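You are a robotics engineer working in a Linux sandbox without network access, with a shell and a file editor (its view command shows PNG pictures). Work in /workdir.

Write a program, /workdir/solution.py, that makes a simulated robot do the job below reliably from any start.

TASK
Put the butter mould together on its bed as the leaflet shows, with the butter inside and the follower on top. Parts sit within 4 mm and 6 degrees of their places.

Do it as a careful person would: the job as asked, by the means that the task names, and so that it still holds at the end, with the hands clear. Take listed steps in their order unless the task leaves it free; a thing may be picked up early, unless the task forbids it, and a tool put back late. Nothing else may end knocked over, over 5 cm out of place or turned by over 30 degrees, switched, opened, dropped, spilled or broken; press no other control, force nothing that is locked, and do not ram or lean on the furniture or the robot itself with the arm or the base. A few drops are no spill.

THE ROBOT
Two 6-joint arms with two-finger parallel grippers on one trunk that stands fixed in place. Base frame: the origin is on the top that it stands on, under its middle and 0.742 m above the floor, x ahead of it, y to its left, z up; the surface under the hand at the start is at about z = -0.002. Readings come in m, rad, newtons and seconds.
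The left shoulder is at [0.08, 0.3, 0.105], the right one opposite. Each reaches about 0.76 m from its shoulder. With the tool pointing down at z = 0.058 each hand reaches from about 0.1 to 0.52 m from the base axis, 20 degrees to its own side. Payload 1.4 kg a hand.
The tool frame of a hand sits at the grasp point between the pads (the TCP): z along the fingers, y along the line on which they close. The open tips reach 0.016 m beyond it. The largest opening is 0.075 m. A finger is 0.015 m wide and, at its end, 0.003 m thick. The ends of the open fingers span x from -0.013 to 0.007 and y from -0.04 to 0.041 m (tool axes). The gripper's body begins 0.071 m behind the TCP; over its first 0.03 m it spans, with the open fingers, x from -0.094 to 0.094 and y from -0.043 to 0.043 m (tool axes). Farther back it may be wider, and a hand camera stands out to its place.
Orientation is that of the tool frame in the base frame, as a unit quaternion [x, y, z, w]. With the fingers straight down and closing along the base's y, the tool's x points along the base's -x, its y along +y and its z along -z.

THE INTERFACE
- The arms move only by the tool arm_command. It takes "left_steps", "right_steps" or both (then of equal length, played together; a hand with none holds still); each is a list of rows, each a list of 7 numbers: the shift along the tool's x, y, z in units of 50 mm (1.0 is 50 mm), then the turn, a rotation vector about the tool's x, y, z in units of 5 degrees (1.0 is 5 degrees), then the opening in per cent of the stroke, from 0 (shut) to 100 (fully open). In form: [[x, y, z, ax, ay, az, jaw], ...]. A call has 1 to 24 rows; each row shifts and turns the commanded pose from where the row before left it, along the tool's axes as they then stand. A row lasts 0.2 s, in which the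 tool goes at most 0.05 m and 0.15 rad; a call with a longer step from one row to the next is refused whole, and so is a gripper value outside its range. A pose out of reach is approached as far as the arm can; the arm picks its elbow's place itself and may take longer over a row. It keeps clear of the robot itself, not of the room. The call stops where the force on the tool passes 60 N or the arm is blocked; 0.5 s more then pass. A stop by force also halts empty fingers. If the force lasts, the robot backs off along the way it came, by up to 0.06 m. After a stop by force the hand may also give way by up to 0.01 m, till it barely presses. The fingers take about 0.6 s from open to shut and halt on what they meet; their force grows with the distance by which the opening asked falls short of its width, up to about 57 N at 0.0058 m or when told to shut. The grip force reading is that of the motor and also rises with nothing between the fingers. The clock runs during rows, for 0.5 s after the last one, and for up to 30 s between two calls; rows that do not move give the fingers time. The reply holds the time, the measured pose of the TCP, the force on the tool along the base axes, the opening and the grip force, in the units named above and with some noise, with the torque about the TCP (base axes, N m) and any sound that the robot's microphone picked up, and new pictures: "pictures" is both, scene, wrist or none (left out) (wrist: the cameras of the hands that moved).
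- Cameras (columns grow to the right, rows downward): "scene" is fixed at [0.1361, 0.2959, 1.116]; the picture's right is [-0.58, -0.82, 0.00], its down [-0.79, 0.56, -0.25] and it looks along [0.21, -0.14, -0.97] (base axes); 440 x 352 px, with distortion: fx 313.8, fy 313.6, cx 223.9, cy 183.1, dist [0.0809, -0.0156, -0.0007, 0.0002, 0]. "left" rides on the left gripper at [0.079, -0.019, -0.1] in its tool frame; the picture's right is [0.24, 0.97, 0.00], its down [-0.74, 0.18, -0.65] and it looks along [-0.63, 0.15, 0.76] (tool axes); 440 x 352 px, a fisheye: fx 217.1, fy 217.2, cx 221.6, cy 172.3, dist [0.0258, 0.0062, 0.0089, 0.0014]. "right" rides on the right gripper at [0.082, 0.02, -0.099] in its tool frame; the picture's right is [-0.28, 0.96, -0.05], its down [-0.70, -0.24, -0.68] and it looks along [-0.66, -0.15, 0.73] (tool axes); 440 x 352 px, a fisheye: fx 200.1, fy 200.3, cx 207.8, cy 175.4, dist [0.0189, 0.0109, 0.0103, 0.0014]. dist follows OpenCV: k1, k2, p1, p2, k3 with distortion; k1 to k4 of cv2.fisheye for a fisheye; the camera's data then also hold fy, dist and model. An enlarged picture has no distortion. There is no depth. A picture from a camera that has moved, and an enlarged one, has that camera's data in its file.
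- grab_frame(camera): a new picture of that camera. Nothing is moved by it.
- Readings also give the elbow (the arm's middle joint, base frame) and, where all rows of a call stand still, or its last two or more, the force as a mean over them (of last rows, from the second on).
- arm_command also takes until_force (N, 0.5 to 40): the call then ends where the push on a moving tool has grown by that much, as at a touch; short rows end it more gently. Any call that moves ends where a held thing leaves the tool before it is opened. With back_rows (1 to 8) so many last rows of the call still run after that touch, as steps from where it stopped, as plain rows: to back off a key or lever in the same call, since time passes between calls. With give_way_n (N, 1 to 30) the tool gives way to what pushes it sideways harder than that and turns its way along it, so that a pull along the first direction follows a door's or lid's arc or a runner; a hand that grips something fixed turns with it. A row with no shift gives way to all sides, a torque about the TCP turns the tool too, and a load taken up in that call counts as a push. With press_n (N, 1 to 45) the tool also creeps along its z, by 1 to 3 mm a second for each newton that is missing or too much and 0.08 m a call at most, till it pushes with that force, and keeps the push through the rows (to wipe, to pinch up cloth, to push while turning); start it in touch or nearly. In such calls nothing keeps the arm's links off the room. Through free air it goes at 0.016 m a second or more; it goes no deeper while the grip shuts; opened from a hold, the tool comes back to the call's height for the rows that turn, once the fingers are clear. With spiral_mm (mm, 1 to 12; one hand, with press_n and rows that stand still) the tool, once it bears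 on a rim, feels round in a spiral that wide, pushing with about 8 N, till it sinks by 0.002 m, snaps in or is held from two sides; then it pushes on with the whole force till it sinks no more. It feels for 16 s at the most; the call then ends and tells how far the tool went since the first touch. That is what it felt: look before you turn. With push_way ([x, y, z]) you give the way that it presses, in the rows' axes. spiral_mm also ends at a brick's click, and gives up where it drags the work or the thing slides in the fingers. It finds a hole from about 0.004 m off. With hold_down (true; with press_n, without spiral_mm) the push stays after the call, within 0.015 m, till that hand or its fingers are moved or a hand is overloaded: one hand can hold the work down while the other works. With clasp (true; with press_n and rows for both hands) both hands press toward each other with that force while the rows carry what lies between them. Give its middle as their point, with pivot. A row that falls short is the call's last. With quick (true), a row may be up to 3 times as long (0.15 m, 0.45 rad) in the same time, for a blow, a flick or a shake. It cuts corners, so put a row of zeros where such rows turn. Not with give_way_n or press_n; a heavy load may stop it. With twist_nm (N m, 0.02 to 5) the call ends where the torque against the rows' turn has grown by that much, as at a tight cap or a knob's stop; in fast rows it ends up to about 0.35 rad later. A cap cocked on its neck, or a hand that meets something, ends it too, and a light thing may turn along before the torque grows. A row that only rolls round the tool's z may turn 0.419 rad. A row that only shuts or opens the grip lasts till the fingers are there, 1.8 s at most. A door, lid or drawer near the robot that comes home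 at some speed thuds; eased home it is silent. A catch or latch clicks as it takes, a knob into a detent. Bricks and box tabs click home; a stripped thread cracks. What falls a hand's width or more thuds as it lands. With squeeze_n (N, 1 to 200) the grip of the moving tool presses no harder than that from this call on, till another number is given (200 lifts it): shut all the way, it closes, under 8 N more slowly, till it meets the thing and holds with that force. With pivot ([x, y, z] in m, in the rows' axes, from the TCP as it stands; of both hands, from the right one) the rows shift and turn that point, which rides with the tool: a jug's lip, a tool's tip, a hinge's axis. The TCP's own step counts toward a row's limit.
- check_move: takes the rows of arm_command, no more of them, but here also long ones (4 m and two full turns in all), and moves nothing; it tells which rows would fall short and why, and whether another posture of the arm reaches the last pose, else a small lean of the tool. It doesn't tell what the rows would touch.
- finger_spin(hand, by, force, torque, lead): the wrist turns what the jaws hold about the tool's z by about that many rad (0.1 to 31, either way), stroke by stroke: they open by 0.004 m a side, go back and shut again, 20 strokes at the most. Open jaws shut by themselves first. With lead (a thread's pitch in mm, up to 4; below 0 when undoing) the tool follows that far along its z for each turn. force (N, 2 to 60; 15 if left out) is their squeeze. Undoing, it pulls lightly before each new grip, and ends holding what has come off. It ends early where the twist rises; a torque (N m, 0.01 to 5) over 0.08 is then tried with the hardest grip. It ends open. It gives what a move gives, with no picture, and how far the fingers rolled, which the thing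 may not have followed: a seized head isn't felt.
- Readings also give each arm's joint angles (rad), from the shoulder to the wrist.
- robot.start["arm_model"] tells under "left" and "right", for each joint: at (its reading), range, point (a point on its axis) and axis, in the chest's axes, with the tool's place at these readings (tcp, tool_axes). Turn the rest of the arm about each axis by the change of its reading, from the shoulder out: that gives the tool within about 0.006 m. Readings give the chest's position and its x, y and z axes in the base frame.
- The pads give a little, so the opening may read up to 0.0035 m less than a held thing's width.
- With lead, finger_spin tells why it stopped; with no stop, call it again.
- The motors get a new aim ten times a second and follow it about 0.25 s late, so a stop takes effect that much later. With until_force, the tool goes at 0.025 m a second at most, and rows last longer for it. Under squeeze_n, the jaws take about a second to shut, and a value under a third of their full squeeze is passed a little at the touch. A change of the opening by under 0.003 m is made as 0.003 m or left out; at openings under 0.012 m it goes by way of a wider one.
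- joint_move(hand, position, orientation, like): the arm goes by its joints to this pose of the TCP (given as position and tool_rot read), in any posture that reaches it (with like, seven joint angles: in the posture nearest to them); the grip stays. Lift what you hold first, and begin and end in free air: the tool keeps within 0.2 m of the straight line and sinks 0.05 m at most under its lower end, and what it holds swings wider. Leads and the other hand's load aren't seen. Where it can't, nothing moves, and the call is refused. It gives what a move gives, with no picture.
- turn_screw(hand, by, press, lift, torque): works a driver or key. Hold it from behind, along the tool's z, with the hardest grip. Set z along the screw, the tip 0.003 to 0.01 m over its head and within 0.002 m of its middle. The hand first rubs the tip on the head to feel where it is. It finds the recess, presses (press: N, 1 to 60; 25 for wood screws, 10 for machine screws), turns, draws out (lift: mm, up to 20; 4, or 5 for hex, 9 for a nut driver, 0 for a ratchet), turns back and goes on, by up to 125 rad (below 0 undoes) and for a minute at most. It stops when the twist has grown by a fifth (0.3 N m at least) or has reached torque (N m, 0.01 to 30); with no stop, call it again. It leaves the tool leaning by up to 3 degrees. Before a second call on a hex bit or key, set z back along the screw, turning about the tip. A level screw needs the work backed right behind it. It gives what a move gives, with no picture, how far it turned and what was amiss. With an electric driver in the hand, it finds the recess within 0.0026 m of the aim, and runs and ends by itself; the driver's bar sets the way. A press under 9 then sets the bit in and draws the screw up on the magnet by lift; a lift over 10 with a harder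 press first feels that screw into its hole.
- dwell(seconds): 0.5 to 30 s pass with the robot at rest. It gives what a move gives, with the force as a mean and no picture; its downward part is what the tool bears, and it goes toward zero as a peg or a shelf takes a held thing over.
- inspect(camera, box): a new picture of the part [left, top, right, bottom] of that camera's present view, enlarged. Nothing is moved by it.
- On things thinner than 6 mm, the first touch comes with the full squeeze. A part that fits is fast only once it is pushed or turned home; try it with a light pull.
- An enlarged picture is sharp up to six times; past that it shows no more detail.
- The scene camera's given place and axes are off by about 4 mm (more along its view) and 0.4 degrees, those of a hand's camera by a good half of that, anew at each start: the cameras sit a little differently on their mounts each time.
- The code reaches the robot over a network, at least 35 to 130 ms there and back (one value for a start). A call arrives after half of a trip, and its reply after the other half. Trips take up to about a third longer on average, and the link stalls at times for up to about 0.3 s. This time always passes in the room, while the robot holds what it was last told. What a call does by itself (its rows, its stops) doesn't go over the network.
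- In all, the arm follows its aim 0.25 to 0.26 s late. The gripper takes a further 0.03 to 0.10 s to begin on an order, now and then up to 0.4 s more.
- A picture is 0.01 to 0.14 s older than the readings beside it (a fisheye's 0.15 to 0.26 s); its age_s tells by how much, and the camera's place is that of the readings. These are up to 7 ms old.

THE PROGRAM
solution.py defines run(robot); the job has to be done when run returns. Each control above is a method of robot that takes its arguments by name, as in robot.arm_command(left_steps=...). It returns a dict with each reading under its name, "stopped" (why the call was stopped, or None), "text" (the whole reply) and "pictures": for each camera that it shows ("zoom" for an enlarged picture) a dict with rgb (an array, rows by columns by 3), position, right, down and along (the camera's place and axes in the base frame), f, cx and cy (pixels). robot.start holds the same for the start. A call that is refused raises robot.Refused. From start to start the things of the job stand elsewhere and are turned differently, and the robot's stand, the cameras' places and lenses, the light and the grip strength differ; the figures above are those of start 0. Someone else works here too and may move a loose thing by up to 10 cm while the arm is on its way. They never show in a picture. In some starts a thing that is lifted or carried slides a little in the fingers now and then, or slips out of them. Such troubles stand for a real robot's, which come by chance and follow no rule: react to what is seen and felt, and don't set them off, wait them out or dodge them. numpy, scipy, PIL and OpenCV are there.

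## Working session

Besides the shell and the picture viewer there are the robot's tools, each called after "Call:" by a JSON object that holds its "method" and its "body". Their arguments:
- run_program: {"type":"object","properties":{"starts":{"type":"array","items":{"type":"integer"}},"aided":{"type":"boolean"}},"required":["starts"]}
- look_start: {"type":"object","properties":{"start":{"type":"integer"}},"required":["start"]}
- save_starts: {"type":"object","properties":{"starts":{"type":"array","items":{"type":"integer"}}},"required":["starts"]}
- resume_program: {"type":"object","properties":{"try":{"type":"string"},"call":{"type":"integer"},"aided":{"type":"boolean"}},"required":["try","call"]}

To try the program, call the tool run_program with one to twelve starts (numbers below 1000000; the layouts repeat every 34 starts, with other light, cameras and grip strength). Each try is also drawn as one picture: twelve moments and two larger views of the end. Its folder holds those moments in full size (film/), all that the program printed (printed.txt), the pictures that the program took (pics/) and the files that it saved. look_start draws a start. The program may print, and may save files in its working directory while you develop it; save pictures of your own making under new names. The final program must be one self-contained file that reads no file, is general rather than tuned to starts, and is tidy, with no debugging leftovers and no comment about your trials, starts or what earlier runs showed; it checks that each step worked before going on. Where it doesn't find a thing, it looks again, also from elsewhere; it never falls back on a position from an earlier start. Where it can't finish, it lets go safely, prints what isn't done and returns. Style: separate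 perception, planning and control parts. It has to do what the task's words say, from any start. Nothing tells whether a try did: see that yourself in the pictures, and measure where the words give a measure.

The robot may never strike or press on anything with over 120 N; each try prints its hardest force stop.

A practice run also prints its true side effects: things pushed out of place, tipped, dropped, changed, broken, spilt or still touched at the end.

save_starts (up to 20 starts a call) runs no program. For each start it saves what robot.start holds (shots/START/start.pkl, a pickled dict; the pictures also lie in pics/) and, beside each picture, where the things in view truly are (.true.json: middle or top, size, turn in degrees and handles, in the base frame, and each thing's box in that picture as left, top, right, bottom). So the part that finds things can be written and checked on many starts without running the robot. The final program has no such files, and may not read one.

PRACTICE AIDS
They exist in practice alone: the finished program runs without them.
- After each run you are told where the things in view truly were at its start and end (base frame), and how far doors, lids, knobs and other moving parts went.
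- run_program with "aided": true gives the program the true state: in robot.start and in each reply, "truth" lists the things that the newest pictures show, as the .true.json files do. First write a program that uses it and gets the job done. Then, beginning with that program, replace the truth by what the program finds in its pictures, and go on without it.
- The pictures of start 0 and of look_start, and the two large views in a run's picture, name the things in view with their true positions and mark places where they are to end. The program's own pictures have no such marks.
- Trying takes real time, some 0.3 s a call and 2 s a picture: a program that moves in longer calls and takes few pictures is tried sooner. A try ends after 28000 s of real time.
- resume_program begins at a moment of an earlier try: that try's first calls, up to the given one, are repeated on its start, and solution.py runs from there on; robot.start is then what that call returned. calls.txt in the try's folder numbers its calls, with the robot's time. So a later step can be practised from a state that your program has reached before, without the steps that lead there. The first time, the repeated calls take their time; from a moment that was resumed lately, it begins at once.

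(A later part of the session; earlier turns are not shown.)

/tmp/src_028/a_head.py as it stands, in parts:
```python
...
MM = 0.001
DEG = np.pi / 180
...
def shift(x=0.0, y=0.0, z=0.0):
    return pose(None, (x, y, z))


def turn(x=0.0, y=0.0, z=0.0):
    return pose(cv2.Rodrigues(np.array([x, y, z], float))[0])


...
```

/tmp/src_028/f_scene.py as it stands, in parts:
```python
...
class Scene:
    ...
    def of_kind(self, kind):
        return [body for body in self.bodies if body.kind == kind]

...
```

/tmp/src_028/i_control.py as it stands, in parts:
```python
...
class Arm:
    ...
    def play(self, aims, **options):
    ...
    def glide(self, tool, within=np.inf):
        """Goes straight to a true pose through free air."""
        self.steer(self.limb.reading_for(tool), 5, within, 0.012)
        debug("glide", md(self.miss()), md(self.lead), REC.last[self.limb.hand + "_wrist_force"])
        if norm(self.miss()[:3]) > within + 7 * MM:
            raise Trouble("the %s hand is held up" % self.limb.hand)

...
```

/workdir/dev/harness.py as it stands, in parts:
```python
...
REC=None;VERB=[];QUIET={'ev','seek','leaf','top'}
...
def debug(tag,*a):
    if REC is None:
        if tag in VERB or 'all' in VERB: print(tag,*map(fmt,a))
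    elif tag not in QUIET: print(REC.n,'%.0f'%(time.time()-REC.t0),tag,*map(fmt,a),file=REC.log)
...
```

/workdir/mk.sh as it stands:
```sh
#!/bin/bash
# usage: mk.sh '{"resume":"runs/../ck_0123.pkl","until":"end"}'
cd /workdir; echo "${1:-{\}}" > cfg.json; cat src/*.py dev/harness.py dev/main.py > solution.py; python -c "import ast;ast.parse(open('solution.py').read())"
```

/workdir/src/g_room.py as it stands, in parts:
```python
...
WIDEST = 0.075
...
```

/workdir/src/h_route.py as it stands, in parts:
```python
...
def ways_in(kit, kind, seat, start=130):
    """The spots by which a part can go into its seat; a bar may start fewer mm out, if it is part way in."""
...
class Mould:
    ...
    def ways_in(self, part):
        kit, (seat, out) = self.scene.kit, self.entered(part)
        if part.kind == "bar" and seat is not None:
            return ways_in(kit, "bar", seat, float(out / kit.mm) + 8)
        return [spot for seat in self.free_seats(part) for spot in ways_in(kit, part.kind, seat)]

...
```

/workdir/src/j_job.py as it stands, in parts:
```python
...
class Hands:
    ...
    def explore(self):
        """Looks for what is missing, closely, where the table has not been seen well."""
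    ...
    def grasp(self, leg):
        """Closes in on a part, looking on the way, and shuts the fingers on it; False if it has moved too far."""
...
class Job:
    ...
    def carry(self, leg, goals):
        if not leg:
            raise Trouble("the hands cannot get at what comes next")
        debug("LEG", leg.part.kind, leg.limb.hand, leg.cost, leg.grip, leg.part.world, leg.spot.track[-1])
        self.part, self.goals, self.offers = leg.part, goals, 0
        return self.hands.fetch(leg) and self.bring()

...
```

Call:
{"method": "run_program", "body": {"starts": [365,343,371,356], "aided": true}}

```text
start 365: the program ran to its end; ended at 663 s after 500 calls; force stops 0; side effects: bm butter broken; picture: runs/043_start365/film.png
truly, at the start (base frame, m): long mould side middle [0.456, 0.035, 0.035], turned -116.0 degrees; short mould end middle [0.426, 0.108, 0.031], turned 64.0 degrees; tie bar middle [0.283, -0.215, 0.01], turned 168.0 degrees; brass pin middle [0.265, -0.014, 0.005], turned 18.0 degrees; long mould side middle [0.499, 0.015, 0.035], turned -116.0 degrees; short mould end middle [0.38, 0.013, 0.031], turned 62.0 degrees; tie bar middle [0.182, -0.117, 0.01], turned 98.0 degrees; brass pin middle [0.108, 0.068, 0.005], turned -114.0 degrees; butter pat middle [0.499, 0.297, 0.028], turned -18.0 degrees; knobbed follower middle [0.247, 0.438, 0.024], turned 114.0 degrees; marble slab middle [0.452, 0.282, 0.002], turned -121.0 degrees; buttermilk jug middle [0.343, -0.508, 0.103], turned 119.0 degrees; board holder middle [0.451, 0.038, 0.007], turned -116.0 degrees; butter mould leaflet middle [0.778, 0.26, 0.128], turned -115.0 degrees; pin holder middle [0.165, 0.009, 0.014], turned -152.0 degrees
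truly, at the end (base frame, m): long mould side middle [0.456, 0.035, 0.035], turned -116.0 degrees; short mould end middle [0.426, 0.108, 0.031], turned 64.0 degrees; tie bar middle [0.283, -0.215, 0.01], turned 168.0 degrees; brass pin middle [0.265, -0.014, 0.005], turned 18.0 degrees; long mould side middle [0.499, 0.015, 0.035], turned -116.0 degrees; short mould end middle [0.38, 0.013, 0.031], turned 62.0 degrees; tie bar middle [0.182, -0.117, 0.01], turned 98.0 degrees; brass pin middle [0.108, 0.068, 0.005], turned -114.0 degrees; butter pat middle [0.497, 0.3, 0.028], turned -20.0 degrees; knobbed follower middle [0.247, 0.438, 0.024], turned 114.0 degrees; buttermilk jug middle [0.343, -0.508, 0.103], turned 119.0 degrees; marble slab middle [0.452, 0.282, 0.002], turned -121.0 degrees; pin holder middle [0.165, 0.009, 0.014], turned -152.0 degrees; board holder middle [0.451, 0.038, 0.007], turned -116.0 degrees
Not in place: side, end, bar, pin, butter, follower.

start 343: the program ran to its end; ended at 663 s after 509 calls; force stops 0; side effects: bm butter broken; picture: runs/043_start343/film.png
truly, at the start (base frame, m): long mould side middle [0.465, 0.093, 0.032], turned -98.0 degrees; short mould end middle [0.409, 0.159, 0.028], turned -98.0 degrees; tie bar middle [0.395, -0.252, 0.005], turned -83.0 degrees; brass pin middle [0.397, -0.158, -0.001], turned 79.0 degrees; long mould side middle [0.518, 0.086, 0.032], turned -98.0 degrees; short mould end middle [0.393, 0.044, 0.028], turned 82.0 degrees; tie bar middle [0.422, -0.079, 0.005], turned 75.0 degrees; brass pin middle [0.249, -0.069, -0.001], turned 73.0 degrees; butter pat middle [0.448, 0.305, 0.024], turned -100.0 degrees; knobbed follower middle [0.308,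 0.368, 0.02], turned -72.0 degrees; marble slab middle [0.427, 0.369, -0.004], turned -100.0 degrees; buttermilk jug middle [0.542, -0.431, 0.097], turned 55.0 degrees; board holder middle [0.459, 0.094, 0.002], turned -98.0 degrees; butter mould leaflet middle [0.722, 0.387, 0.123], turned -99.0 degrees; pin holder middle [0.123, -0.028, 0.015], turned -104.0 degrees
truly, at the end (base frame, m): long mould side middle [0.465, 0.093, 0.032], turned -98.0 degrees; short mould end middle [0.409, 0.159, 0.028], turned -98.0 degrees; tie bar middle [0.395, -0.252, 0.005], turned -83.0 degrees; brass pin middle [0.397, -0.158, -0.001], turned 79.0 degrees; long mould side middle [0.518, 0.086, 0.032], turned -98.0 degrees; short mould end middle [0.393, 0.044, 0.028], turned 82.0 degrees; tie bar middle [0.422, -0.079, 0.005], turned 75.0 degrees; brass pin middle [0.249, -0.069, -0.001], turned 73.0 degrees; butter pat middle [0.448, 0.316, 0.024], turned -101.0 degrees; knobbed follower middle [0.308, 0.368, 0.02], turned -72.0 degrees; marble slab middle [0.427, 0.369, -0.004], turned -100.0 degrees; buttermilk jug middle [0.542, -0.431, 0.097], turned 55.0 degrees; pin holder middle [0.123, -0.028, 0.015], turned -104.0 degrees
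Not in place: side, end, bar, pin, butter, follower.

start 371: the program ran to its end; ended at 684 s after 508 calls; force stops 0; side effects: bm butter broken; picture: runs/043_start371/film.png
truly, at the start (base frame, m): long mould side middle [0.508, 0.051, 0.032], turned -154.0 degrees; short mould end middle [0.53, 0.128, 0.028], turned 26.0 degrees; tie bar middle [0.265, 0.024, 0.007], turned -143.0 degrees; brass pin middle [0.427, 0.381, 0.002], turned 102.0 degrees; long mould side middle [0.529, 0.007, 0.032], turned -154.0 degrees; short mould end middle [0.434, 0.082, 0.028], turned 26.0 degrees; tie bar middle [0.14, -0.047, 0.007], turned -125.0 degrees; brass pin middle [0.216, 0.293, 0.002], turned 147.0 degrees; butter pat middle [0.354, 0.496, 0.018], turned -50.0 degrees; knobbed follower middle [0.649, 0.319, 0.029], turned 85.0 degrees; marble slab middle [0.601, 0.277, -0.001], turned -107.0 degrees; buttermilk jug middle [0.171, -0.421, 0.1], turned 46.0 degrees; board holder middle [0.506, 0.056, 0.004], turned -154.0 degrees
truly, at the end (base frame, m): long mould side middle [0.508, 0.051, 0.032], turned -154.0 degrees; short mould end middle [0.53, 0.128, 0.028], turned 26.0 degrees; tie bar middle [0.265, 0.024, 0.007], turned -143.0 degrees; brass pin middle [0.427, 0.381, 0.002], turned 102.0 degrees; long mould side middle [0.529, 0.007, 0.032], turned -154.0 degrees; short mould end middle [0.434, 0.082, 0.028], turned 26.0 degrees; tie bar middle [0.14, -0.047, 0.007], turned -125.0 degrees; brass pin middle [0.216, 0.293, 0.002], turned 147.0 degrees; butter pat middle [0.379, 0.469, 0.018], turned -49.0 degrees; knobbed follower middle [0.649, 0.319, 0.029], turned 85.0 degrees; buttermilk jug middle [0.171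, -0.421, 0.1], turned 46.0 degrees; pin holder middle [0.172, 0.128, 0.011], turned -146.0 degrees; marble slab middle [0.601, 0.277, -0.001], turned -107.0 degrees; board holder middle [0.506, 0.056, 0.004], turned -154.0 degrees
Not in place: side, end, bar, pin, butter, follower.

start 356: the program ran to its end; ended at 791 s after 590 calls; force stops 0; side effects: none; picture: runs/043_start356/film.png
truly, at the start (base frame, m): long mould side middle [0.488, -0.096, 0.034], turned -97.0 degrees; short mould end middle [0.434, -0.035, 0.03], turned 83.0 degrees; tie bar middle [0.362, -0.258, 0.009], turned -92.0 degrees; brass pin middle [0.268, 0.087, 0.004], turned -124.0 degrees; long mould side middle [0.536, -0.101, 0.034], turned -97.0 degrees; short mould end middle [0.421, -0.142, 0.03], turned 83.0 degrees; tie bar middle [0.412, -0.411, 0.009], turned 155.0 degrees; brass pin middle [0.295, -0.344, 0.004], turned -161.0 degrees; butter pat middle [0.469, 0.166, 0.027], turned 116.0 degrees; knobbed follower middle [0.143, 0.144, 0.023], turned -153.0 degrees; pin holder middle [0.23, -0.245, 0.012], turned -122.0 degrees; marble slab middle [0.442, 0.118, 0.001], turned -122.0 degrees; board holder middle [0.482, -0.095, 0.006], turned -97.0 degrees; butter mould leaflet middle [0.664, 0.254, 0.123], turned -97.0 degrees; buttermilk jug middle [0.604, -0.639, 0.102], turned 103.0 degrees
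truly, at the end (base frame, m): long mould side middle [0.488, -0.096, 0.034], turned -96.0 degrees; short mould end middle [0.433, -0.036, 0.03], turned 84.0 degrees; tie bar middle [0.362, -0.258, 0.009], turned -92.0 degrees; brass pin middle [0.268, 0.087, 0.004], turned -124.0 degrees; long mould side middle [0.536, -0.102, 0.034], turned -96.0 degrees; short mould end middle [0.421, -0.143, 0.03], turned 84.0 degrees; tie bar middle [0.412, -0.411, 0.009], turned 155.0 degrees; brass pin middle [0.295, -0.344, 0.004], turned -161.0 degrees; butter pat middle [0.408, 0.124, 0.027], turned 121.0 degrees; knobbed follower middle [0.143, 0.144, 0.023], turned -153.0 degrees; pin holder middle [0.23, -0.245, 0.012], turned -122.0 degrees; board holder middle [0.482, -0.096, 0.006], turned -96.0 degrees; butter mould leaflet middle [0.664, 0.254, 0.123], turned -97.0 degrees
Not in place: side, end, bar, pin, butter, follower.
```

```bash
cd /workdir && rm -rf runs/043*/pics; grep -h -E "SQ|FAIL|Error" runs/043_start*/log.txt | sed 's/ | /|/g;s/> />/g' | cut -d' ' -f4- | cut -c1-520
```

```text
1.20 1|1.7>1.0/2.8 s1|1.0>0.9/1.5 s0|0.7>0.4/1.1 s1|0.9>0.7/1.5 s0|0.6>1.2/2.2 s-0|1.0>1.5/3.0 s-0|1.5>1.0/1.6 s1|0.9>0.7/1.5 s-0|0.7>0.6/0.9 s1|1.4>0.9/2.0 s0|0.9>0.6/1.6 s0|1.5>1.8/3.8 s1|0.7>0.6/1.3 s10|1.4>1.5/3.6 s-0
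1.60 1|1.7>1.8/3.9|1.8>again -0.2/0.9|1.7>1.2/2.8|1.2>0.9/1.6|1.8>again -1.4/1.3|1.7>1.0/3.3|2.0>1.4/3.0|1.4>1.0/2.0|1.0>0.6/2.2|1.7>1.0/2.3|1.0>0.7/2.0|1.7>1.8/3.3|1.8>again -0.4/1.3|1.7>1.2/2.6|1.2>4.6 3.9/5.2 W54.4|1.4>1.3/1.9|2.2>1.4/3.6|1.4>1.1/1.7|2.1>1.6/3.2|1.6>1.3/1.9|1.1>0.8/2.4|1.8>1.9/3.5|2.1>1.4/3.6|1.4>1.1/1.4|2.1>again -0.2/0.8|1.8>1.4/2.5|1.4>1.0/2.5|2.1>1.4/2.4|1.4>again -0.6/0.9|1.4>1.1/1.6
2.00 1|2.1>1.6/3.2|1.6>1.3/1.9|2.2>again -0.0/0.7|2.1>1.4/1.9|2.6>again -0.6/1.4|2.2>0.2/0.9|2.1>1.6/2.4|1.6>1.3/1.4|2.2>1.4/3.7|2.4>1.8/2.8|1.8>1.3/2.5|2.2>again -0.0/1.2|2.1>again -1.1/0.9|1.9>1.4/2.8|2.4>1.8/2.9|1.8>1.4/1.4|2.2>again -1.0/1.2|2.1>again -0.2/0.8|1.9>1.4 2.1/0.3 W50.3|1.7>1.2/2.6|2.1>again -1.1/0.6|2.0>3.1/3.2 W44.9|1.5>1.2/2.0|2.2>3.5 2.3/5.3|2.3>again -0.1/2.3|2.0>1.5/3.0|2.5>1.7/3.6|1.7>1.4/2.5|2.3>again -0.9/1.5|2.2>1.4/3.7
1.20 1|1.7>1.1/3.2 s3|1.2>0.8/1.6 s12|1.6>0.8/2.6 LEFT|1.1>9.6/1.6 W39.1|1.6>LEFT|1.2>LEFT|1.1>25.0/1.8 W14.9|0.8>1.3/0.9 W4.1|1.4>LEFT|1.7>LEFT|1.5>LEFT|1.6>LEFT|1.2>LEFT|1.2>LEFT
1.60 1|1.6>LEFT|1.4>LEFT|1.2>LEFT|1.9>LEFT|1.8>LEFT|1.6>LEFT|1.6>LEFT|1.8>LEFT|1.6>LEFT|2.1>LEFT|1.1>LEFT|1.6>LEFT|1.9>LEFT|1.2>LEFT|2.0>LEFT|1.8>LEFT|1.8>LEFT|2.0>LEFT|1.6>LEFT|1.6>LEFT|1.5>LEFT|1.8>LEFT|1.4>LEFT|1.9>LEFT|2.1>LEFT|2.1>LEFT|1.8>LEFT|2.0>LEFT|1.8>LEFT|1.2>LEFT
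2.00 1|1.6>LEFT|2.3>LEFT|1.6>LEFT|1.8>LEFT|1.6>LEFT|1.6>LEFT|1.8>LEFT|2.5>LEFT|2.3>LEFT|1.8>LEFT|1.7>LEFT|2.2>LEFT|2.1>LEFT|1.5>LEFT|2.3>LEFT|1.9>LEFT|2.3>LEFT|2.3>LEFT|2.5>LEFT|1.6>LEFT|2.3>LEFT|2.0>LEFT|2.0>LEFT|1.9>LEFT|2.1>LEFT|1.6>LEFT|2.1>LEFT|1.6>LEFT|1.7>LEFT|1.6>LEFT
1.20 1|0.9>1.5/2.4 s0|1.4>1.8/3.4 s1|0.9>0.8/0.5 W50.8|1.1>1.8/3.0 s0|0.9>0.4/2.2 LEFT|0.9>0.8/1.0 s2|1.8>1.9/3.5 s0|1.1>1.7/2.6 s-0|1.6>0.9/3.7 LEFT|0.9>again -0.0/3.5 LEFT|0.9>0.1/3.8 LEFT|0.9>1.2/3.2 LEFT|0.9>0.5/1.4 s6|1.6>1.9/3.7 s0
1.60 1|2.0>1.7/2.2|1.6>1.2/2.0|1.1>1.7/3.7|1.6>1.0/2.1|1.1>0.9/1.6|2.0>2.2/3.7|1.1>0.9/2.4|2.0>2.2/3.8|1.1>0.8/2.5|1.8>1.9/3.5|2.1>2.4/4.1|1.1>0.9/0.9|2.0>1.5/3.7|1.4>0.9/2.4|2.0>1.5/2.6|1.4>1.9/3.1|2.0>6.6 7.4/6.5 W40.9|2.1>1.5/3.6|1.4>0.8/3.9|1.8>1.3/2.7|1.2>0.8/3.6|1.8>1.1/2.6|1.2>0.8/2.1|1.8>1.3/3.1|1.2>0.6/3.7|1.6>1.1/2.4|1.2>0.6/3.1|1.6>1.8/4.8|1.8>0.9/4.1|2.0>1.5/3.3
2.00 1|2.3>0.2/0.9|2.3>1.7/3.8|1.6>1.1/2.8|2.1>1.5/3.7|2.5>0.0/2.4|2.1>1.5/3.6|2.5>1.7/2.9 W37.8|2.5>1.6/4.0|1.7>1.1/3.4|2.1>1.4/3.4|2.5>1.8/4.2|1.7>1.3/2.5|2.3>1.6/3.5|1.6>1.3/2.2|2.3>0.2/0.8|2.1>1.4/2.9|2.5>1.4/5.6|2.5>1.6/4.2|1.7>0.9/4.5|1.9>1.3/3.2|2.3>1.6/3.5|1.6>1.3/3.2|2.3>1.4/3.2|1.6>1.3/2.3|2.3>1.6/4.0|1.6>1.3/2.6|2.3>1.3/4.8|2.3>1.4/4.4|2.5>1.6/4.9|1.6>1.3/2.3
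1.20 1|0.8>0.6/0.7 s1|1.6>1.3/1.6 LEFT|0.8>0.4/1.1 s0|1.5>1.3/0.9 s0|1.3>0.8/2.5 s1|0.8>1.5/2.1 s0|1.4>1.8/3.7 s0|0.8>0.7/0.8 s4|1.6>1.0/2.8 s1|1.0>0.8/1.5 s1|0.8>0.6/1.4 s1|1.6>2.1/3.0 s1|1.2>0.6/2.7 s1|1.6>5.0/7.0 W49.6
1.60 1|1.8>1.4/2.5|1.4>1.1/2.2|1.1>0.6/1.4|1.7>2.1/3.5|1.1>1.5/3.1|1.5>1.8/3.3|1.8>1.5/2.0|1.5>1.2/1.6|1.2>0.8/2.4|1.8>1.2/3.0|1.2>1.8/2.2|1.8>2.1/4.0|1.1>2.2/3.7|1.2>3.8/1.6 W46.0|1.8>2.0/4.4|2.0>1.2/3.0|1.2>again -1.0/2.5|2.0>1.4/2.6|1.4>1.7/3.8|1.7>1.2/2.7|1.2>2.0/2.9 W42.6|1.1>0.8/1.1|1.9>1.6/2.0|1.6>1.9/3.3|1.9>1.1/3.9|1.1>0.7/1.7|1.7>2.0/4.0|2.0>1.6/2.8|1.6>0.8/3.2|1.9>2.0/4.0
2.00 1|2.0>1.6/3.1|1.6>1.2/1.5|2.2>1.7/2.9|1.7>1.2/2.7|2.2>again -0.1/1.8|1.9>2.0/3.9|2.0>1.6/2.3|1.7>2.0/3.7|2.0>1.0/4.5|2.0>1.6/2.3|1.6>1.9/3.2|2.0>1.6/2.9|2.5>again -1.0/2.5|2.0>again -0.1/0.7|1.9>2.2/4.7|2.2>1.7/2.7|1.7>0.7/4.4|1.7>2.0/3.6|2.0>1.6/2.4|1.6>1.2/2.0|2.2>1.3 1.8/3.0 W39.9|1.5>2.2/1.4|2.2>2.7/2.8|1.7>2.5/1.6|2.5>0.3/1.0|2.3>1.7/2.0|1.7>3.7 4.1/3.0 W35.0|1.9>1.9/5.0|1.9>1.5/3.0 W33.7|2.3>2.0/1.7
```

```bash
cd /workdir && cat > dev/h_sq.py <<'EOF'
H=job.hands;S=job.scene
while not S.of_kind('butter'): H.explore()
p=S.of_kind('butter')[0];leg=job.planner.carry(p,job.mould.ways_in(p));arm=H.arms[leg.limb];w=leg.width/MM;h=leg.limb.hand
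class Done(Exception): pass
op=lambda: leg.limb.stance.opening/MM
F=lambda: REC.last[h+'_finger_force']
def go(x,n=2,**k):
    arm.jaw=float(min(100,100*x*MM/WIDEST))
    try: arm.play([arm.aim]*n,**k)
    except Trouble: o.append('L')
def trial(sq):
    global w,o
    j0=arm.jaw;T=leg.limb.tool
    for d,s,c,N in ((2.1,2.5,3.0,45),(2.1,4,2.6,30)):
        o=[]
        for k in range(N):
            o.append('|');go(w+13,1,squeeze_n=200)
            U=T@shift(y=.0012*(-1)**k)@turn(z=1.5*DEG*(-1)**(k//2));arm.glide(U)
            go(w-d+3,3);a=op();o.append('%.1f>'%(w+3-a))
            go(a-c,4,squeeze_n=s);b=op();f=F()
            go(b-.3,3)
            if abs(b-op())>.4: o.append('%.1f'%(w-b))
            o.append('%.1f/%.0f'%(w-op(),F()))
            if w-op()>3.3 or F()<.5 and op()<w-.8:
                go(w+10);go(0,10,squeeze_n=2);w=op()+np.interp(F(),(0,2.8,4.6,8.7,20),(0,1.4,2.2,3.1,4));o.append('W%.1f'%w)
        debug('SQ',d,s,*o)
    go(75)
    raise Done
arm.shut=trial
try:
    while not H.grasp(leg): leg=job.planner.carry(p,job.mould.ways_in(p))
except Done: pass
EOF
./mk.sh '{"hook":"h_sq.py","steps":0}'
```

```text
(no output)
```

Call:
{"method": "run_program", "body": {"starts": [365,343,371], "aided": true}}

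```text
start 365: the program ran to its end; ended at 545 s after 454 calls; force stops 0; side effects: bm butter broken; picture: runs/044_start365/film.png
truly, at the start (base frame, m): long mould side middle [0.456, 0.035, 0.035], turned -116.0 degrees; short mould end middle [0.426, 0.108, 0.031], turned 64.0 degrees; tie bar middle [0.283, -0.215, 0.01], turned 168.0 degrees; brass pin middle [0.265, -0.014, 0.005], turned 18.0 degrees; long mould side middle [0.499, 0.015, 0.035], turned -116.0 degrees; short mould end middle [0.38, 0.013, 0.031], turned 62.0 degrees; tie bar middle [0.182, -0.117, 0.01], turned 98.0 degrees; brass pin middle [0.108, 0.068, 0.005], turned -114.0 degrees; butter pat middle [0.499, 0.297, 0.028], turned -18.0 degrees; knobbed follower middle [0.247, 0.438, 0.024], turned 114.0 degrees; marble slab middle [0.452, 0.282, 0.002], turned -121.0 degrees; buttermilk jug middle [0.343, -0.508, 0.103], turned 119.0 degrees; board holder middle [0.451, 0.038, 0.007], turned -116.0 degrees; butter mould leaflet middle [0.778, 0.26, 0.128], turned -115.0 degrees; pin holder middle [0.165, 0.009, 0.014], turned -152.0 degrees
truly, at the end (base frame, m): long mould side middle [0.456, 0.035, 0.035], turned -116.0 degrees; short mould end middle [0.426, 0.108, 0.031], turned 64.0 degrees; tie bar middle [0.283, -0.215, 0.01], turned 168.0 degrees; brass pin middle [0.265, -0.014, 0.005], turned 18.0 degrees; long mould side middle [0.499, 0.015, 0.035], turned -116.0 degrees; short mould end middle [0.38, 0.013, 0.031], turned 62.0 degrees; tie bar middle [0.182, -0.117, 0.01], turned 98.0 degrees; brass pin middle [0.108, 0.068, 0.005], turned -114.0 degrees; butter pat middle [0.486, 0.303, 0.028], turned -20.0 degrees; buttermilk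 jug middle [0.343, -0.508, 0.103], turned 119.0 degrees; marble slab middle [0.452, 0.282, 0.002], turned -121.0 degrees; pin holder middle [0.165, 0.009, 0.014], turned -152.0 degrees; board holder middle [0.451, 0.038, 0.007], turned -116.0 degrees
Not in place: side, end, bar, pin, butter, follower.

start 343: the program ran to its end; ended at 584 s after 467 calls; force stops 0; side effects: bm butter broken; picture: runs/044_start343/film.png
truly, at the start (base frame, m): long mould side middle [0.465, 0.093, 0.032], turned -98.0 degrees; short mould end middle [0.409, 0.159, 0.028], turned -98.0 degrees; tie bar middle [0.395, -0.252, 0.005], turned -83.0 degrees; brass pin middle [0.397, -0.158, -0.001], turned 79.0 degrees; long mould side middle [0.518, 0.086, 0.032], turned -98.0 degrees; short mould end middle [0.393, 0.044, 0.028], turned 82.0 degrees; tie bar middle [0.422, -0.079, 0.005], turned 75.0 degrees; brass pin middle [0.249, -0.069, -0.001], turned 73.0 degrees; butter pat middle [0.448, 0.305, 0.024], turned -100.0 degrees; knobbed follower middle [0.308, 0.368, 0.02], turned -72.0 degrees; marble slab middle [0.427, 0.369, -0.004], turned -100.0 degrees; buttermilk jug middle [0.542, -0.431, 0.097], turned 55.0 degrees; board holder middle [0.459, 0.094, 0.002], turned -98.0 degrees; butter mould leaflet middle [0.722, 0.387, 0.123], turned -99.0 degrees; pin holder middle [0.123, -0.028, 0.015], turned -104.0 degrees
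truly, at the end (base frame, m): long mould side middle [0.465, 0.093, 0.032], turned -98.0 degrees; short mould end middle [0.409, 0.159, 0.028], turned -98.0 degrees; tie bar middle [0.395, -0.252, 0.005], turned -83.0 degrees; brass pin middle [0.397, -0.158, -0.001], turned 79.0 degrees; long mould side middle [0.518, 0.086, 0.032], turned -98.0 degrees; short mould end middle [0.393, 0.044, 0.028], turned 82.0 degrees; tie bar middle [0.422, -0.079, 0.005], turned 75.0 degrees; brass pin middle [0.249, -0.069, -0.001], turned 73.0 degrees; butter pat middle [0.453, 0.344, 0.024], turned -100.0 degrees; knobbed follower middle [0.308, 0.368, 0.02], turned -72.0 degrees; marble slab middle [0.427, 0.369, -0.004], turned -100.0 degrees; buttermilk jug middle [0.542, -0.431, 0.097], turned 55.0 degrees; pin holder middle [0.123, -0.028, 0.015], turned -104.0 degrees
Not in place: side, end, bar, pin, butter, follower.

start 371: the program ran to its end; ended at 569 s after 460 calls; force stops 0; side effects: bm butter broken; picture: runs/044_start371/film.png
truly, at the start (base frame, m): long mould side middle [0.508, 0.051, 0.032], turned -154.0 degrees; short mould end middle [0.53, 0.128, 0.028], turned 26.0 degrees; tie bar middle [0.265, 0.024, 0.007], turned -143.0 degrees; brass pin middle [0.427, 0.381, 0.002], turned 102.0 degrees; long mould side middle [0.529, 0.007, 0.032], turned -154.0 degrees; short mould end middle [0.434, 0.082, 0.028], turned 26.0 degrees; tie bar middle [0.14, -0.047, 0.007], turned -125.0 degrees; brass pin middle [0.216, 0.293, 0.002], turned 147.0 degrees; butter pat middle [0.354, 0.496, 0.018], turned -50.0 degrees; knobbed follower middle [0.649, 0.319, 0.029], turned 85.0 degrees; marble slab middle [0.601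, 0.277, -0.001], turned -107.0 degrees; buttermilk jug middle [0.171, -0.421, 0.1], turned 46.0 degrees; board holder middle [0.506, 0.056, 0.004], turned -154.0 degrees
truly, at the end (base frame, m): long mould side middle [0.508, 0.051, 0.032], turned -154.0 degrees; short mould end middle [0.53, 0.128, 0.028], turned 26.0 degrees; tie bar middle [0.265, 0.024, 0.007], turned -143.0 degrees; brass pin middle [0.427, 0.381, 0.002], turned 102.0 degrees; long mould side middle [0.529, 0.007, 0.032], turned -154.0 degrees; short mould end middle [0.434, 0.082, 0.028], turned 26.0 degrees; tie bar middle [0.14, -0.047, 0.007], turned -125.0 degrees; brass pin middle [0.216, 0.293, 0.002], turned 147.0 degrees; butter pat middle [0.376, 0.468, 0.018], turned -52.0 degrees; knobbed follower middle [0.649, 0.319, 0.029], turned 85.0 degrees; buttermilk jug middle [0.171, -0.421, 0.1], turned 46.0 degrees; pin holder middle [0.172, 0.128, 0.011], turned -146.0 degrees; marble slab middle [0.601, 0.277, -0.001], turned -107.0 degrees; board holder middle [0.506, 0.056, 0.004], turned -154.0 degrees
Not in place: side, end, bar, pin, butter, follower.
```

```bash
cd /workdir && rm -rf runs/044*/pics; grep -h -E "SQ|FAIL|Error" runs/044_start*/log.txt | sed 's/ | /|/g;s/> />/g' | cut -d' ' -f4- | cut -c1-620
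```

```text
2.10 2.50|1.6>1.8/4|1.8>1.4/2|2.3>2.3/5|2.4>L 3.0/8|2.0>L 1.8/5|2.0>1.4/3|2.4>1.8/4|1.8>1.4/3|2.1>1.8/0 W50.7|2.0>2.1/5|2.2>1.4/3|2.5>L 2.4/6|2.3>L 2.4/0 W46.6|1.6>1.3/1|2.4>2.0/3|1.9>1.6/2|2.6>2.3/7|2.2>2.4/5|2.6>2.0/3|1.9>1.6/2|1.6>1.0/4|1.9>1.6/3|2.6>2.8/5|1.8>2.1/3|2.1>L 1.6/0 W42.8|1.6>2.0/3|2.0>2.3/4|2.3>2.5/4|2.4>L 3.0/10|2.0>1.5/2|2.4>2.6/5|1.6>1.4/1|2.3>L L 2.6 3.1/0 W39.6|2.4>2.6/5|1.6>1.4/2|2.4>2.0/1|2.0>L 2.5/0 W37.9|2.0>1.7/1|1.9>1.7/0 W36.6|2.5>1.9/3|1.8>2.0/0 W35.1|2.6>2.8/4|1.6>1.5/1|2.4>2.6/4|1.6>2.1/3
2.10 4|2.1>1.8/2|1.8>1.7/1|1.6>1.3/0 W34.2|2.2>1.6/4|2.3>0.8/6|1.8>1.1/4|2.2>1.6/3|2.5>1.7/4|1.7>L 0.3/6|2.3>2.2/6|2.2>1.6/4|2.5>2.4/8|2.3>L 2.8/14|2.2>2.0/0 W31.5|1.9>L 1.4/2|2.3>1.6/1|1.5>2.5/1|2.5>3.0/2|2.0>2.7/1|1.9>2.5/1|2.7>1.4/0 W30.2|2.5>2.5/6|2.5>2.4/6|2.5>2.4/6|2.5>L L 4.3/54 W29.6|1.9>L 1.4/2|2.4>2.7/4|1.7>1.6/0 W28.9|2.5>0.9/6|1.8>3.9 2.0/6
2.10 2.50|1.8>2.2/4|2.1>2.4/5|2.3>2.4/6|2.3>1.8/3|1.8>2.0/5|2.0>2.0/5|2.1>1.7/3|2.7>L 3.3/8|2.1>1.7/4|2.7>L 2.6/6|2.5>3.8/11 W50.2|1.7>1.2/2|2.3>L 2.9/8|1.7>1.2/2|2.3>2.7/7|1.7>1.2/2|2.3>L 3.8 5.4/0 W44.9|2.2>2.4/6|2.4>2.4/5|2.4>2.4/5|2.4>L 3.3 5.3/1 W39.8|1.9>1.2/3|2.2>L 2.1/7|2.1>1.6/4|2.4>L 2.6/0 W36.1|1.7>2.1/4|2.0>1.4/4|2.4>1.7/5|1.7>1.4/2|2.4>1.7/3|1.8>1.5/2|2.6>1.9/3|1.8>2.1/5|2.0>1.7/3|1.7>2.1/4|2.0>2.3/4|2.2>1.5/4|2.6>1.9/4|2.0>1.5/2|1.7>1.4/2|2.4>1.5/4|1.7>1.9/4|1.8>1.5/2|1.7>2.1/3|2.0>L 1.9/7
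2.10 4|1.8>1.4/3|2.4>L 1.7/4|1.8>1.5/2|2.6>2.4/6|2.4>1.4/4|2.4>2.4/6|2.4>2.4/5|2.4>2.4/5|2.4>2.3/7|2.2>L 1.7/3|1.7>1.4/2|2.4>2.4/6|2.4>2.1/0 W33.0|2.3>2.2/7|2.2>L 1.7/4|1.6>L 1.1/2|2.2>2.4/8|2.3>1.7/0 W30.5|1.6>1.3/2|2.4>2.2/6|2.4>2.2/6|2.4>2.2/6|2.2>2.2/6|2.4>1.7/3|1.6>2.1/4|2.0>2.1/6|2.2>2.2/5|2.2>2.2/6|2.2>2.2/6|2.2>2.2/5
2.10 2.50|1.8>1.4/3|2.4>1.9/3|1.9>1.4/2|2.4>2.6/5|2.5>L 2.5/6|2.5>1.9/3|1.9>1.4/2|2.5>1.9/3|1.9>1.4/3|2.4>2.5/5|2.5>3.1/7|2.1>1.6/2|1.8>1.8/4|1.8>1.5/2|2.5>1.9/3|1.9>1.4/3|2.4>L 1.9/0 W46.9|2.1>1.9/1|1.9>1.5/2|2.5>2.1/2|2.1>1.9/1|1.9>1.7/1|1.7>1.5/1|2.6>2.9/3|1.9>2.1/3|2.1>2.0/2|2.0>1.5/2|2.6>2.1/2|2.1>1.7/2|1.7>1.5/0 W45.8|2.2>1.6/4|1.8>1.3/2|2.2>2.4/5|2.2>1.6/3|1.8>1.2/2|2.2>2.4/5|2.2>2.4/6|2.2>1.6/3|1.8>1.9/4|1.9>2.0/5|2.0>2.1/5|2.1>1.5/3|2.5>L 2.4/5|2.4>L 2.4/6|2.2>L 2.1/0 W41.8
2.10 4|1.8>2.4/2|2.4>L 1.9/2|1.8>1.4/2|2.5>2.4/6|2.5>2.1/2|2.0>1.8/2|1.8>L 1.4/2|2.4>1.8/3|1.8>1.4/0|2.5>L 2.1/2|2.0>1.8/2|1.8>2.1/3|2.1>L 1.7/4|1.6>1.6/0 W40.9|2.5>1.9/3|1.9>2.1/5|2.1>L 1.1/4|2.1>2.1/4|2.1>L 1.5/4|2.6>L 1.8/0 W37.4|2.0>L 1.5/2|2.4>1.8/4|1.8>1.1/4|2.1>0.4/0|2.4>2.4/0 W34.7|1.9>L 4.8 3.7/6 W33.4|2.6>2.4/5|2.4>L 2.1/7|2.1>2.0/0 W32.3|1.6>1.9/3
```

```bash
cd /workdir && cat > dev/h_sq.py <<'EOF'
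H=job.hands;S=job.scene
while not S.of_kind('butter'): H.explore()
p=S.of_kind('butter')[0];leg=job.planner.carry(p,job.mould.ways_in(p));arm=H.arms[leg.limb];w=leg.width/MM;h=leg.limb.hand
class Done(Exception): pass
op=lambda: leg.limb.stance.opening/MM
F=lambda: REC.last[h+'_finger_force']
def go(x,n=2,**k):
    arm.jaw=float(min(100,100*x*MM/WIDEST))
    try: arm.play([arm.aim]*n,**k)
    except Trouble: o.append('L')
def trial(sq):
    global w,o
    j0=arm.jaw;T=leg.limb.tool;o=[]
    for k in range(22):
        o.append('|');go(w+13,1,squeeze_n=200)
        U=T@shift(y=.0012*(-1)**k)@turn(z=1.5*DEG*(-1)**(k//2));arm.glide(U)
        for d in (1.0,1.9,1.9,1.9,1.9):
            go(w-d+9,2,squeeze_n=200);p=w+9-op()
            go(0,7,squeeze_n=2)
            if op()>w+1: o.append('again');go(0,4)
            o.append('%.0f>%.0f/%.0f'%(10*p,10*(w-op()),F()))
            W=op()+np.interp(F(),(0,2.8,4.6,8.7,20),(0,1.4,2.2,3.1,4))
            if W<w-1.2:
                if F()<.7: go(0,10);W=op()+np.interp(F(),(0,2.8,4.6,8.7,20),(0,1.4,2.2,3.1,4))
                o.append('DENT%.1f'%(w-W));w=W
    debug('SQ',*o)
    go(75)
    raise Done
arm.shut=trial
try:
    while not H.grasp(leg): leg=job.planner.carry(p,job.mould.ways_in(p))
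except Done: pass
EOF
./mk.sh '{"hook":"h_sq.py","steps":0}'
```

```text
(no output)
```

Call:
{"method": "run_program", "body": {"starts": [365,343,371], "aided": true}}

```text
start 365: the program ran to its end; ended at 523 s after 329 calls; force stops 0; side effects: bm butter broken; picture: runs/045_start365/film.png
truly, at the start (base frame, m): long mould side middle [0.456, 0.035, 0.035], turned -116.0 degrees; short mould end middle [0.426, 0.108, 0.031], turned 64.0 degrees; tie bar middle [0.283, -0.215, 0.01], turned 168.0 degrees; brass pin middle [0.265, -0.014, 0.005], turned 18.0 degrees; long mould side middle [0.499, 0.015, 0.035], turned -116.0 degrees; short mould end middle [0.38, 0.013, 0.031], turned 62.0 degrees; tie bar middle [0.182, -0.117, 0.01], turned 98.0 degrees; brass pin middle [0.108, 0.068, 0.005], turned -114.0 degrees; butter pat middle [0.499, 0.297, 0.028], turned -18.0 degrees; knobbed follower middle [0.247, 0.438, 0.024], turned 114.0 degrees; marble slab middle [0.452, 0.282, 0.002], turned -121.0 degrees; buttermilk jug middle [0.343, -0.508, 0.103], turned 119.0 degrees; board holder middle [0.451, 0.038, 0.007], turned -116.0 degrees; butter mould leaflet middle [0.778, 0.26, 0.128], turned -115.0 degrees; pin holder middle [0.165, 0.009, 0.014], turned -152.0 degrees
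truly, at the end (base frame, m): long mould side middle [0.456, 0.035, 0.035], turned -116.0 degrees; short mould end middle [0.426, 0.108, 0.031], turned 64.0 degrees; tie bar middle [0.283, -0.215, 0.01], turned 168.0 degrees; brass pin middle [0.265, -0.014, 0.005], turned 18.0 degrees; long mould side middle [0.499, 0.015, 0.035], turned -116.0 degrees; short mould end middle [0.38, 0.013, 0.031], turned 62.0 degrees; tie bar middle [0.182, -0.117, 0.01], turned 98.0 degrees; brass pin middle [0.108, 0.068, 0.005], turned -114.0 degrees; butter pat middle [0.492, 0.298, 0.028], turned -20.0 degrees; buttermilk jug middle [0.343, -0.508, 0.103], turned 119.0 degrees; marble slab middle [0.452, 0.282, 0.002], turned -121.0 degrees; pin holder middle [0.165, 0.009, 0.014], turned -152.0 degrees; board holder middle [0.451, 0.038, 0.007], turned -116.0 degrees
Not in place: side, end, bar, pin, butter, follower.

start 343: the program ran to its end; ended at 520 s after 334 calls; force stops 0; side effects: bm butter broken; picture: runs/045_start343/film.png
truly, at the start (base frame, m): long mould side middle [0.465, 0.093, 0.032], turned -98.0 degrees; short mould end middle [0.409, 0.159, 0.028], turned -98.0 degrees; tie bar middle [0.395, -0.252, 0.005], turned -83.0 degrees; brass pin middle [0.397, -0.158, -0.001], turned 79.0 degrees; long mould side middle [0.518, 0.086, 0.032], turned -98.0 degrees; short mould end middle [0.393, 0.044, 0.028], turned 82.0 degrees; tie bar middle [0.422, -0.079, 0.005], turned 75.0 degrees; brass pin middle [0.249, -0.069, -0.001], turned 73.0 degrees; butter pat middle [0.448, 0.305, 0.024], turned -100.0 degrees; knobbed follower middle [0.308, 0.368, 0.02], turned -72.0 degrees; marble slab middle [0.427, 0.369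, -0.004], turned -100.0 degrees; buttermilk jug middle [0.542, -0.431, 0.097], turned 55.0 degrees; board holder middle [0.459, 0.094, 0.002], turned -98.0 degrees; butter mould leaflet middle [0.722, 0.387, 0.123], turned -99.0 degrees; pin holder middle [0.123, -0.028, 0.015], turned -104.0 degrees
truly, at the end (base frame, m): long mould side middle [0.465, 0.093, 0.032], turned -98.0 degrees; short mould end middle [0.409, 0.159, 0.028], turned -98.0 degrees; tie bar middle [0.395, -0.252, 0.005], turned -83.0 degrees; brass pin middle [0.397, -0.158, -0.001], turned 79.0 degrees; long mould side middle [0.518, 0.086, 0.032], turned -98.0 degrees; short mould end middle [0.393, 0.044, 0.028], turned 82.0 degrees; tie bar middle [0.422, -0.079, 0.005], turned 75.0 degrees; brass pin middle [0.249, -0.069, -0.001], turned 73.0 degrees; butter pat middle [0.449, 0.321, 0.024], turned -102.0 degrees; knobbed follower middle [0.308, 0.368, 0.02], turned -72.0 degrees; marble slab middle [0.427, 0.369, -0.004], turned -100.0 degrees; buttermilk jug middle [0.542, -0.431, 0.097], turned 55.0 degrees; pin holder middle [0.123, -0.028, 0.015], turned -104.0 degrees
Not in place: side, end, bar, pin, butter, follower.

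start 371: the program ran to its end; ended at 522 s after 329 calls; force stops 0; side effects: bm butter broken; picture: runs/045_start371/film.png
truly, at the start (base frame, m): long mould side middle [0.508, 0.051, 0.032], turned -154.0 degrees; short mould end middle [0.53, 0.128, 0.028], turned 26.0 degrees; tie bar middle [0.265, 0.024, 0.007], turned -143.0 degrees; brass pin middle [0.427, 0.381, 0.002], turned 102.0 degrees; long mould side middle [0.529, 0.007, 0.032], turned -154.0 degrees; short mould end middle [0.434, 0.082, 0.028], turned 26.0 degrees; tie bar middle [0.14, -0.047, 0.007], turned -125.0 degrees; brass pin middle [0.216, 0.293, 0.002], turned 147.0 degrees; butter pat middle [0.354, 0.496, 0.018], turned -50.0 degrees; knobbed follower middle [0.649, 0.319, 0.029], turned 85.0 degrees; marble slab middle [0.601, 0.277, -0.001], turned -107.0 degrees; buttermilk jug middle [0.171, -0.421, 0.1], turned 46.0 degrees; board holder middle [0.506, 0.056, 0.004], turned -154.0 degrees
truly, at the end (base frame, m): long mould side middle [0.508, 0.051, 0.032], turned -154.0 degrees; short mould end middle [0.53, 0.128, 0.028], turned 26.0 degrees; tie bar middle [0.265, 0.024, 0.007], turned -143.0 degrees; brass pin middle [0.427, 0.381, 0.002], turned 102.0 degrees; long mould side middle [0.529, 0.007, 0.032], turned -154.0 degrees; short mould end middle [0.434, 0.082, 0.028], turned 26.0 degrees; tie bar middle [0.14, -0.047, 0.007], turned -125.0 degrees; brass pin middle [0.216, 0.293, 0.002], turned 147.0 degrees; butter pat middle [0.361, 0.488, 0.018], turned -51.0 degrees; knobbed follower middle [0.649, 0.319, 0.029], turned 85.0 degrees; buttermilk jug middle [0.171, -0.421, 0.1], turned 46.0 degrees; pin holder middle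 [0.172, 0.128, 0.011], turned -146.0 degrees; marble slab middle [0.601, 0.277, -0.001], turned -107.0 degrees; board holder middle [0.506, 0.056, 0.004], turned -154.0 degrees
Not in place: side, end, bar, pin, butter, follower.
```

```bash
cd /workdir && rm -rf runs/045*/pics; grep -h -E "SQ|FAIL|Error" runs/045_start*/log.txt | sed 's/ | /|/g;s/> />/g' | cut -d' ' -f4- | cut -c1-1120
```

```text
24>15/4 16>10/2 20>14/3 24>17/4|8>76/4 DENT5.5 25>-1/2 18>-5/2 17>7/5 17>7/5|7>7/4 17>8/5 18>-5/2 15>7/4 17>7/4|5>7/4 17>7/4 17>7/4 17>-5/2 15>7/4|again 5>15/8 25>-9/2 21>-3/2 17>7/4 17>7/4|7>10/4 20>11/4 21>-1/2 18>11/5 21>-1/1|9>10/4 21>-1/1 18>10/4 20>11/4 21>11/5|12>13/4 23>13/4 23>0/1 20>11/4 21>11/4|again 12>-11/2 again 18>18/10 21>-1/2 18>8/4 18>8/4|9>13/3 23>15/4 15>15/4 15>10/2 20>13/4|13>15/4 15>10/3 20>18/5 18>18/4 17>18/5|7>3/2 13>8/2 18>18/5 18>11/4 21>24/7|13>5/4 15>-8/2 21>-1/2 18>8/5 18>8/5|9>11/3 21>15/4 15>18/4 17>18/4 17>18/5|7>3/1 13>10/2 20>19/5 18>18/5 18>11/3|12>15/4 15>11/2 21>15/4 13>10/2 20>15/4|13>-9/2 21>13/6 23>23/6 12>15/4 15>18/4|7>26/4 17>13/2 23>18/3 18>23/3 21>24/4|13>11/1 21>24/4 13>11/1 21>18/3 17>15/2|13>35/8 13>42/7 DENT1.6 18>11/2 21>16/3 14>9/2|10>3/4 22>24/21 18>9/4 19>9/4 19>11/4|11>8/1 18>19/4 19>14/3 24>17/4 18>12/3
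22>27/2 DENT1.6 20>15/4 15>11/2 20>13/4|13>17/4 17>11/3 22>17/3 17>11/3 22>17/3|6>2/2 22>1/2 20>13/4 24>17/5 17>17/4|8>58/18 DENT2.0 19>18/2 16>21/3 21>25/4 14>63/5 DENT3.9|9>4/3 24>-2/2 18>9/5 18>9/4 18>11/4|11>13/5 24>15/5 24>15/5 15>15/5 15>9/3|9>6/2 15>7/3 18>11/3 22>25/3 20>13/4|13>9/2 18>13/4 22>-2/2 18>13/3 22>15/4|15>7/4 18>9/4 18>-3/2 16>36/20 18>15/2|15>13/1 22>16/2 16>15/1 24>25/5 15>18/3|9>15/2 15>13/2 24>18/2 18>15/2 24>18/3|9>27/6 16>15/2 24>25/5 15>13/1 22>16/2|7>4/2 24>16/4 16>13/1 24>25/5 15>13/1|13>27/6 18>15/2 15>13/2 22>16/2 16>13/2|13>16/3 16>13/2 22>16/3 16>15/2 15>13/1|13>31/7 22>16/2 16>15/2 15>20/3 20>15/3|6>13/2 24>18/3 18>15/2 15>13/2 22>18/3|7>27/5 16>22/4 22>16/2 16>15/2 15>43/21|15>33/6 22>18/2 18>24/3 24>27/4 16>36/8|6>27/4 18>38/7 18>36/6 16>34/5 15>34/6|15>13/2 22>16/3 16>20/4 20>16/2 16>13/2|13>33/4 24>22/2 DENT1.4 17>11/3 21>16/4 17>11/2
24>18/2 18>15/2 15>19/3 19>15/2|15>20/3 20>16/2 16>20/3 20>24/4 22>18/3|8>52/6 DENT2.7 15>18/3 18>11/2 21>15/2 15>11/2|11>9/1 18>13/2 23>23/5 23>17/2 17>11/2|11>13/3 13>18/4 18>21/4 19>13/3 24>17/3|7>12/3 22>22/5 22>22/4 22>15/3 15>18/4|7>40/6 DENT1.5 15>10/2 20>21/5 21>21/4 21>15/4|4>22/5 24>16/4 16>19/4 19>20/4 20>15/3|4>31/7 21>22/4 24>18/3 16>21/4 21>14/2|14>19/4 19>14/3 14>19/3 19>21/4 21>15/3|4>12/2 22>18/2 16>13/2 24>18/3 18>14/2|14>18/3 18>14/2 14>19/3 19>15/2 15>12/2|12>18/3 16>20/4 20>15/2 15>12/2 22>16/3|6>26/5 16>12/2 22>24/4 14>10/2 21>16/3|6>13/1 24>24/5 14>9/2 19>13/3 24>18/3|8>26/5 16>12/2 22>18/2 16>13/2 14>10/2|10>15/2 15>10/1 20>15/3 15>12/2 22>18/3|7>26/5 16>12/2 22>18/3 16>14/2 14>38/6 DENT1.2|15>10/2 20>20/5 20>14/3 14>10/2 20>14/2|14>16/4 16>13/2 24>16/3 16>18/4 18>13/2|13>16/6 15>28/6 16>13/3 24>16/4 16>20/4|10>14/3 24>18/3 18>20/4 20>14/2 24>22/5
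```

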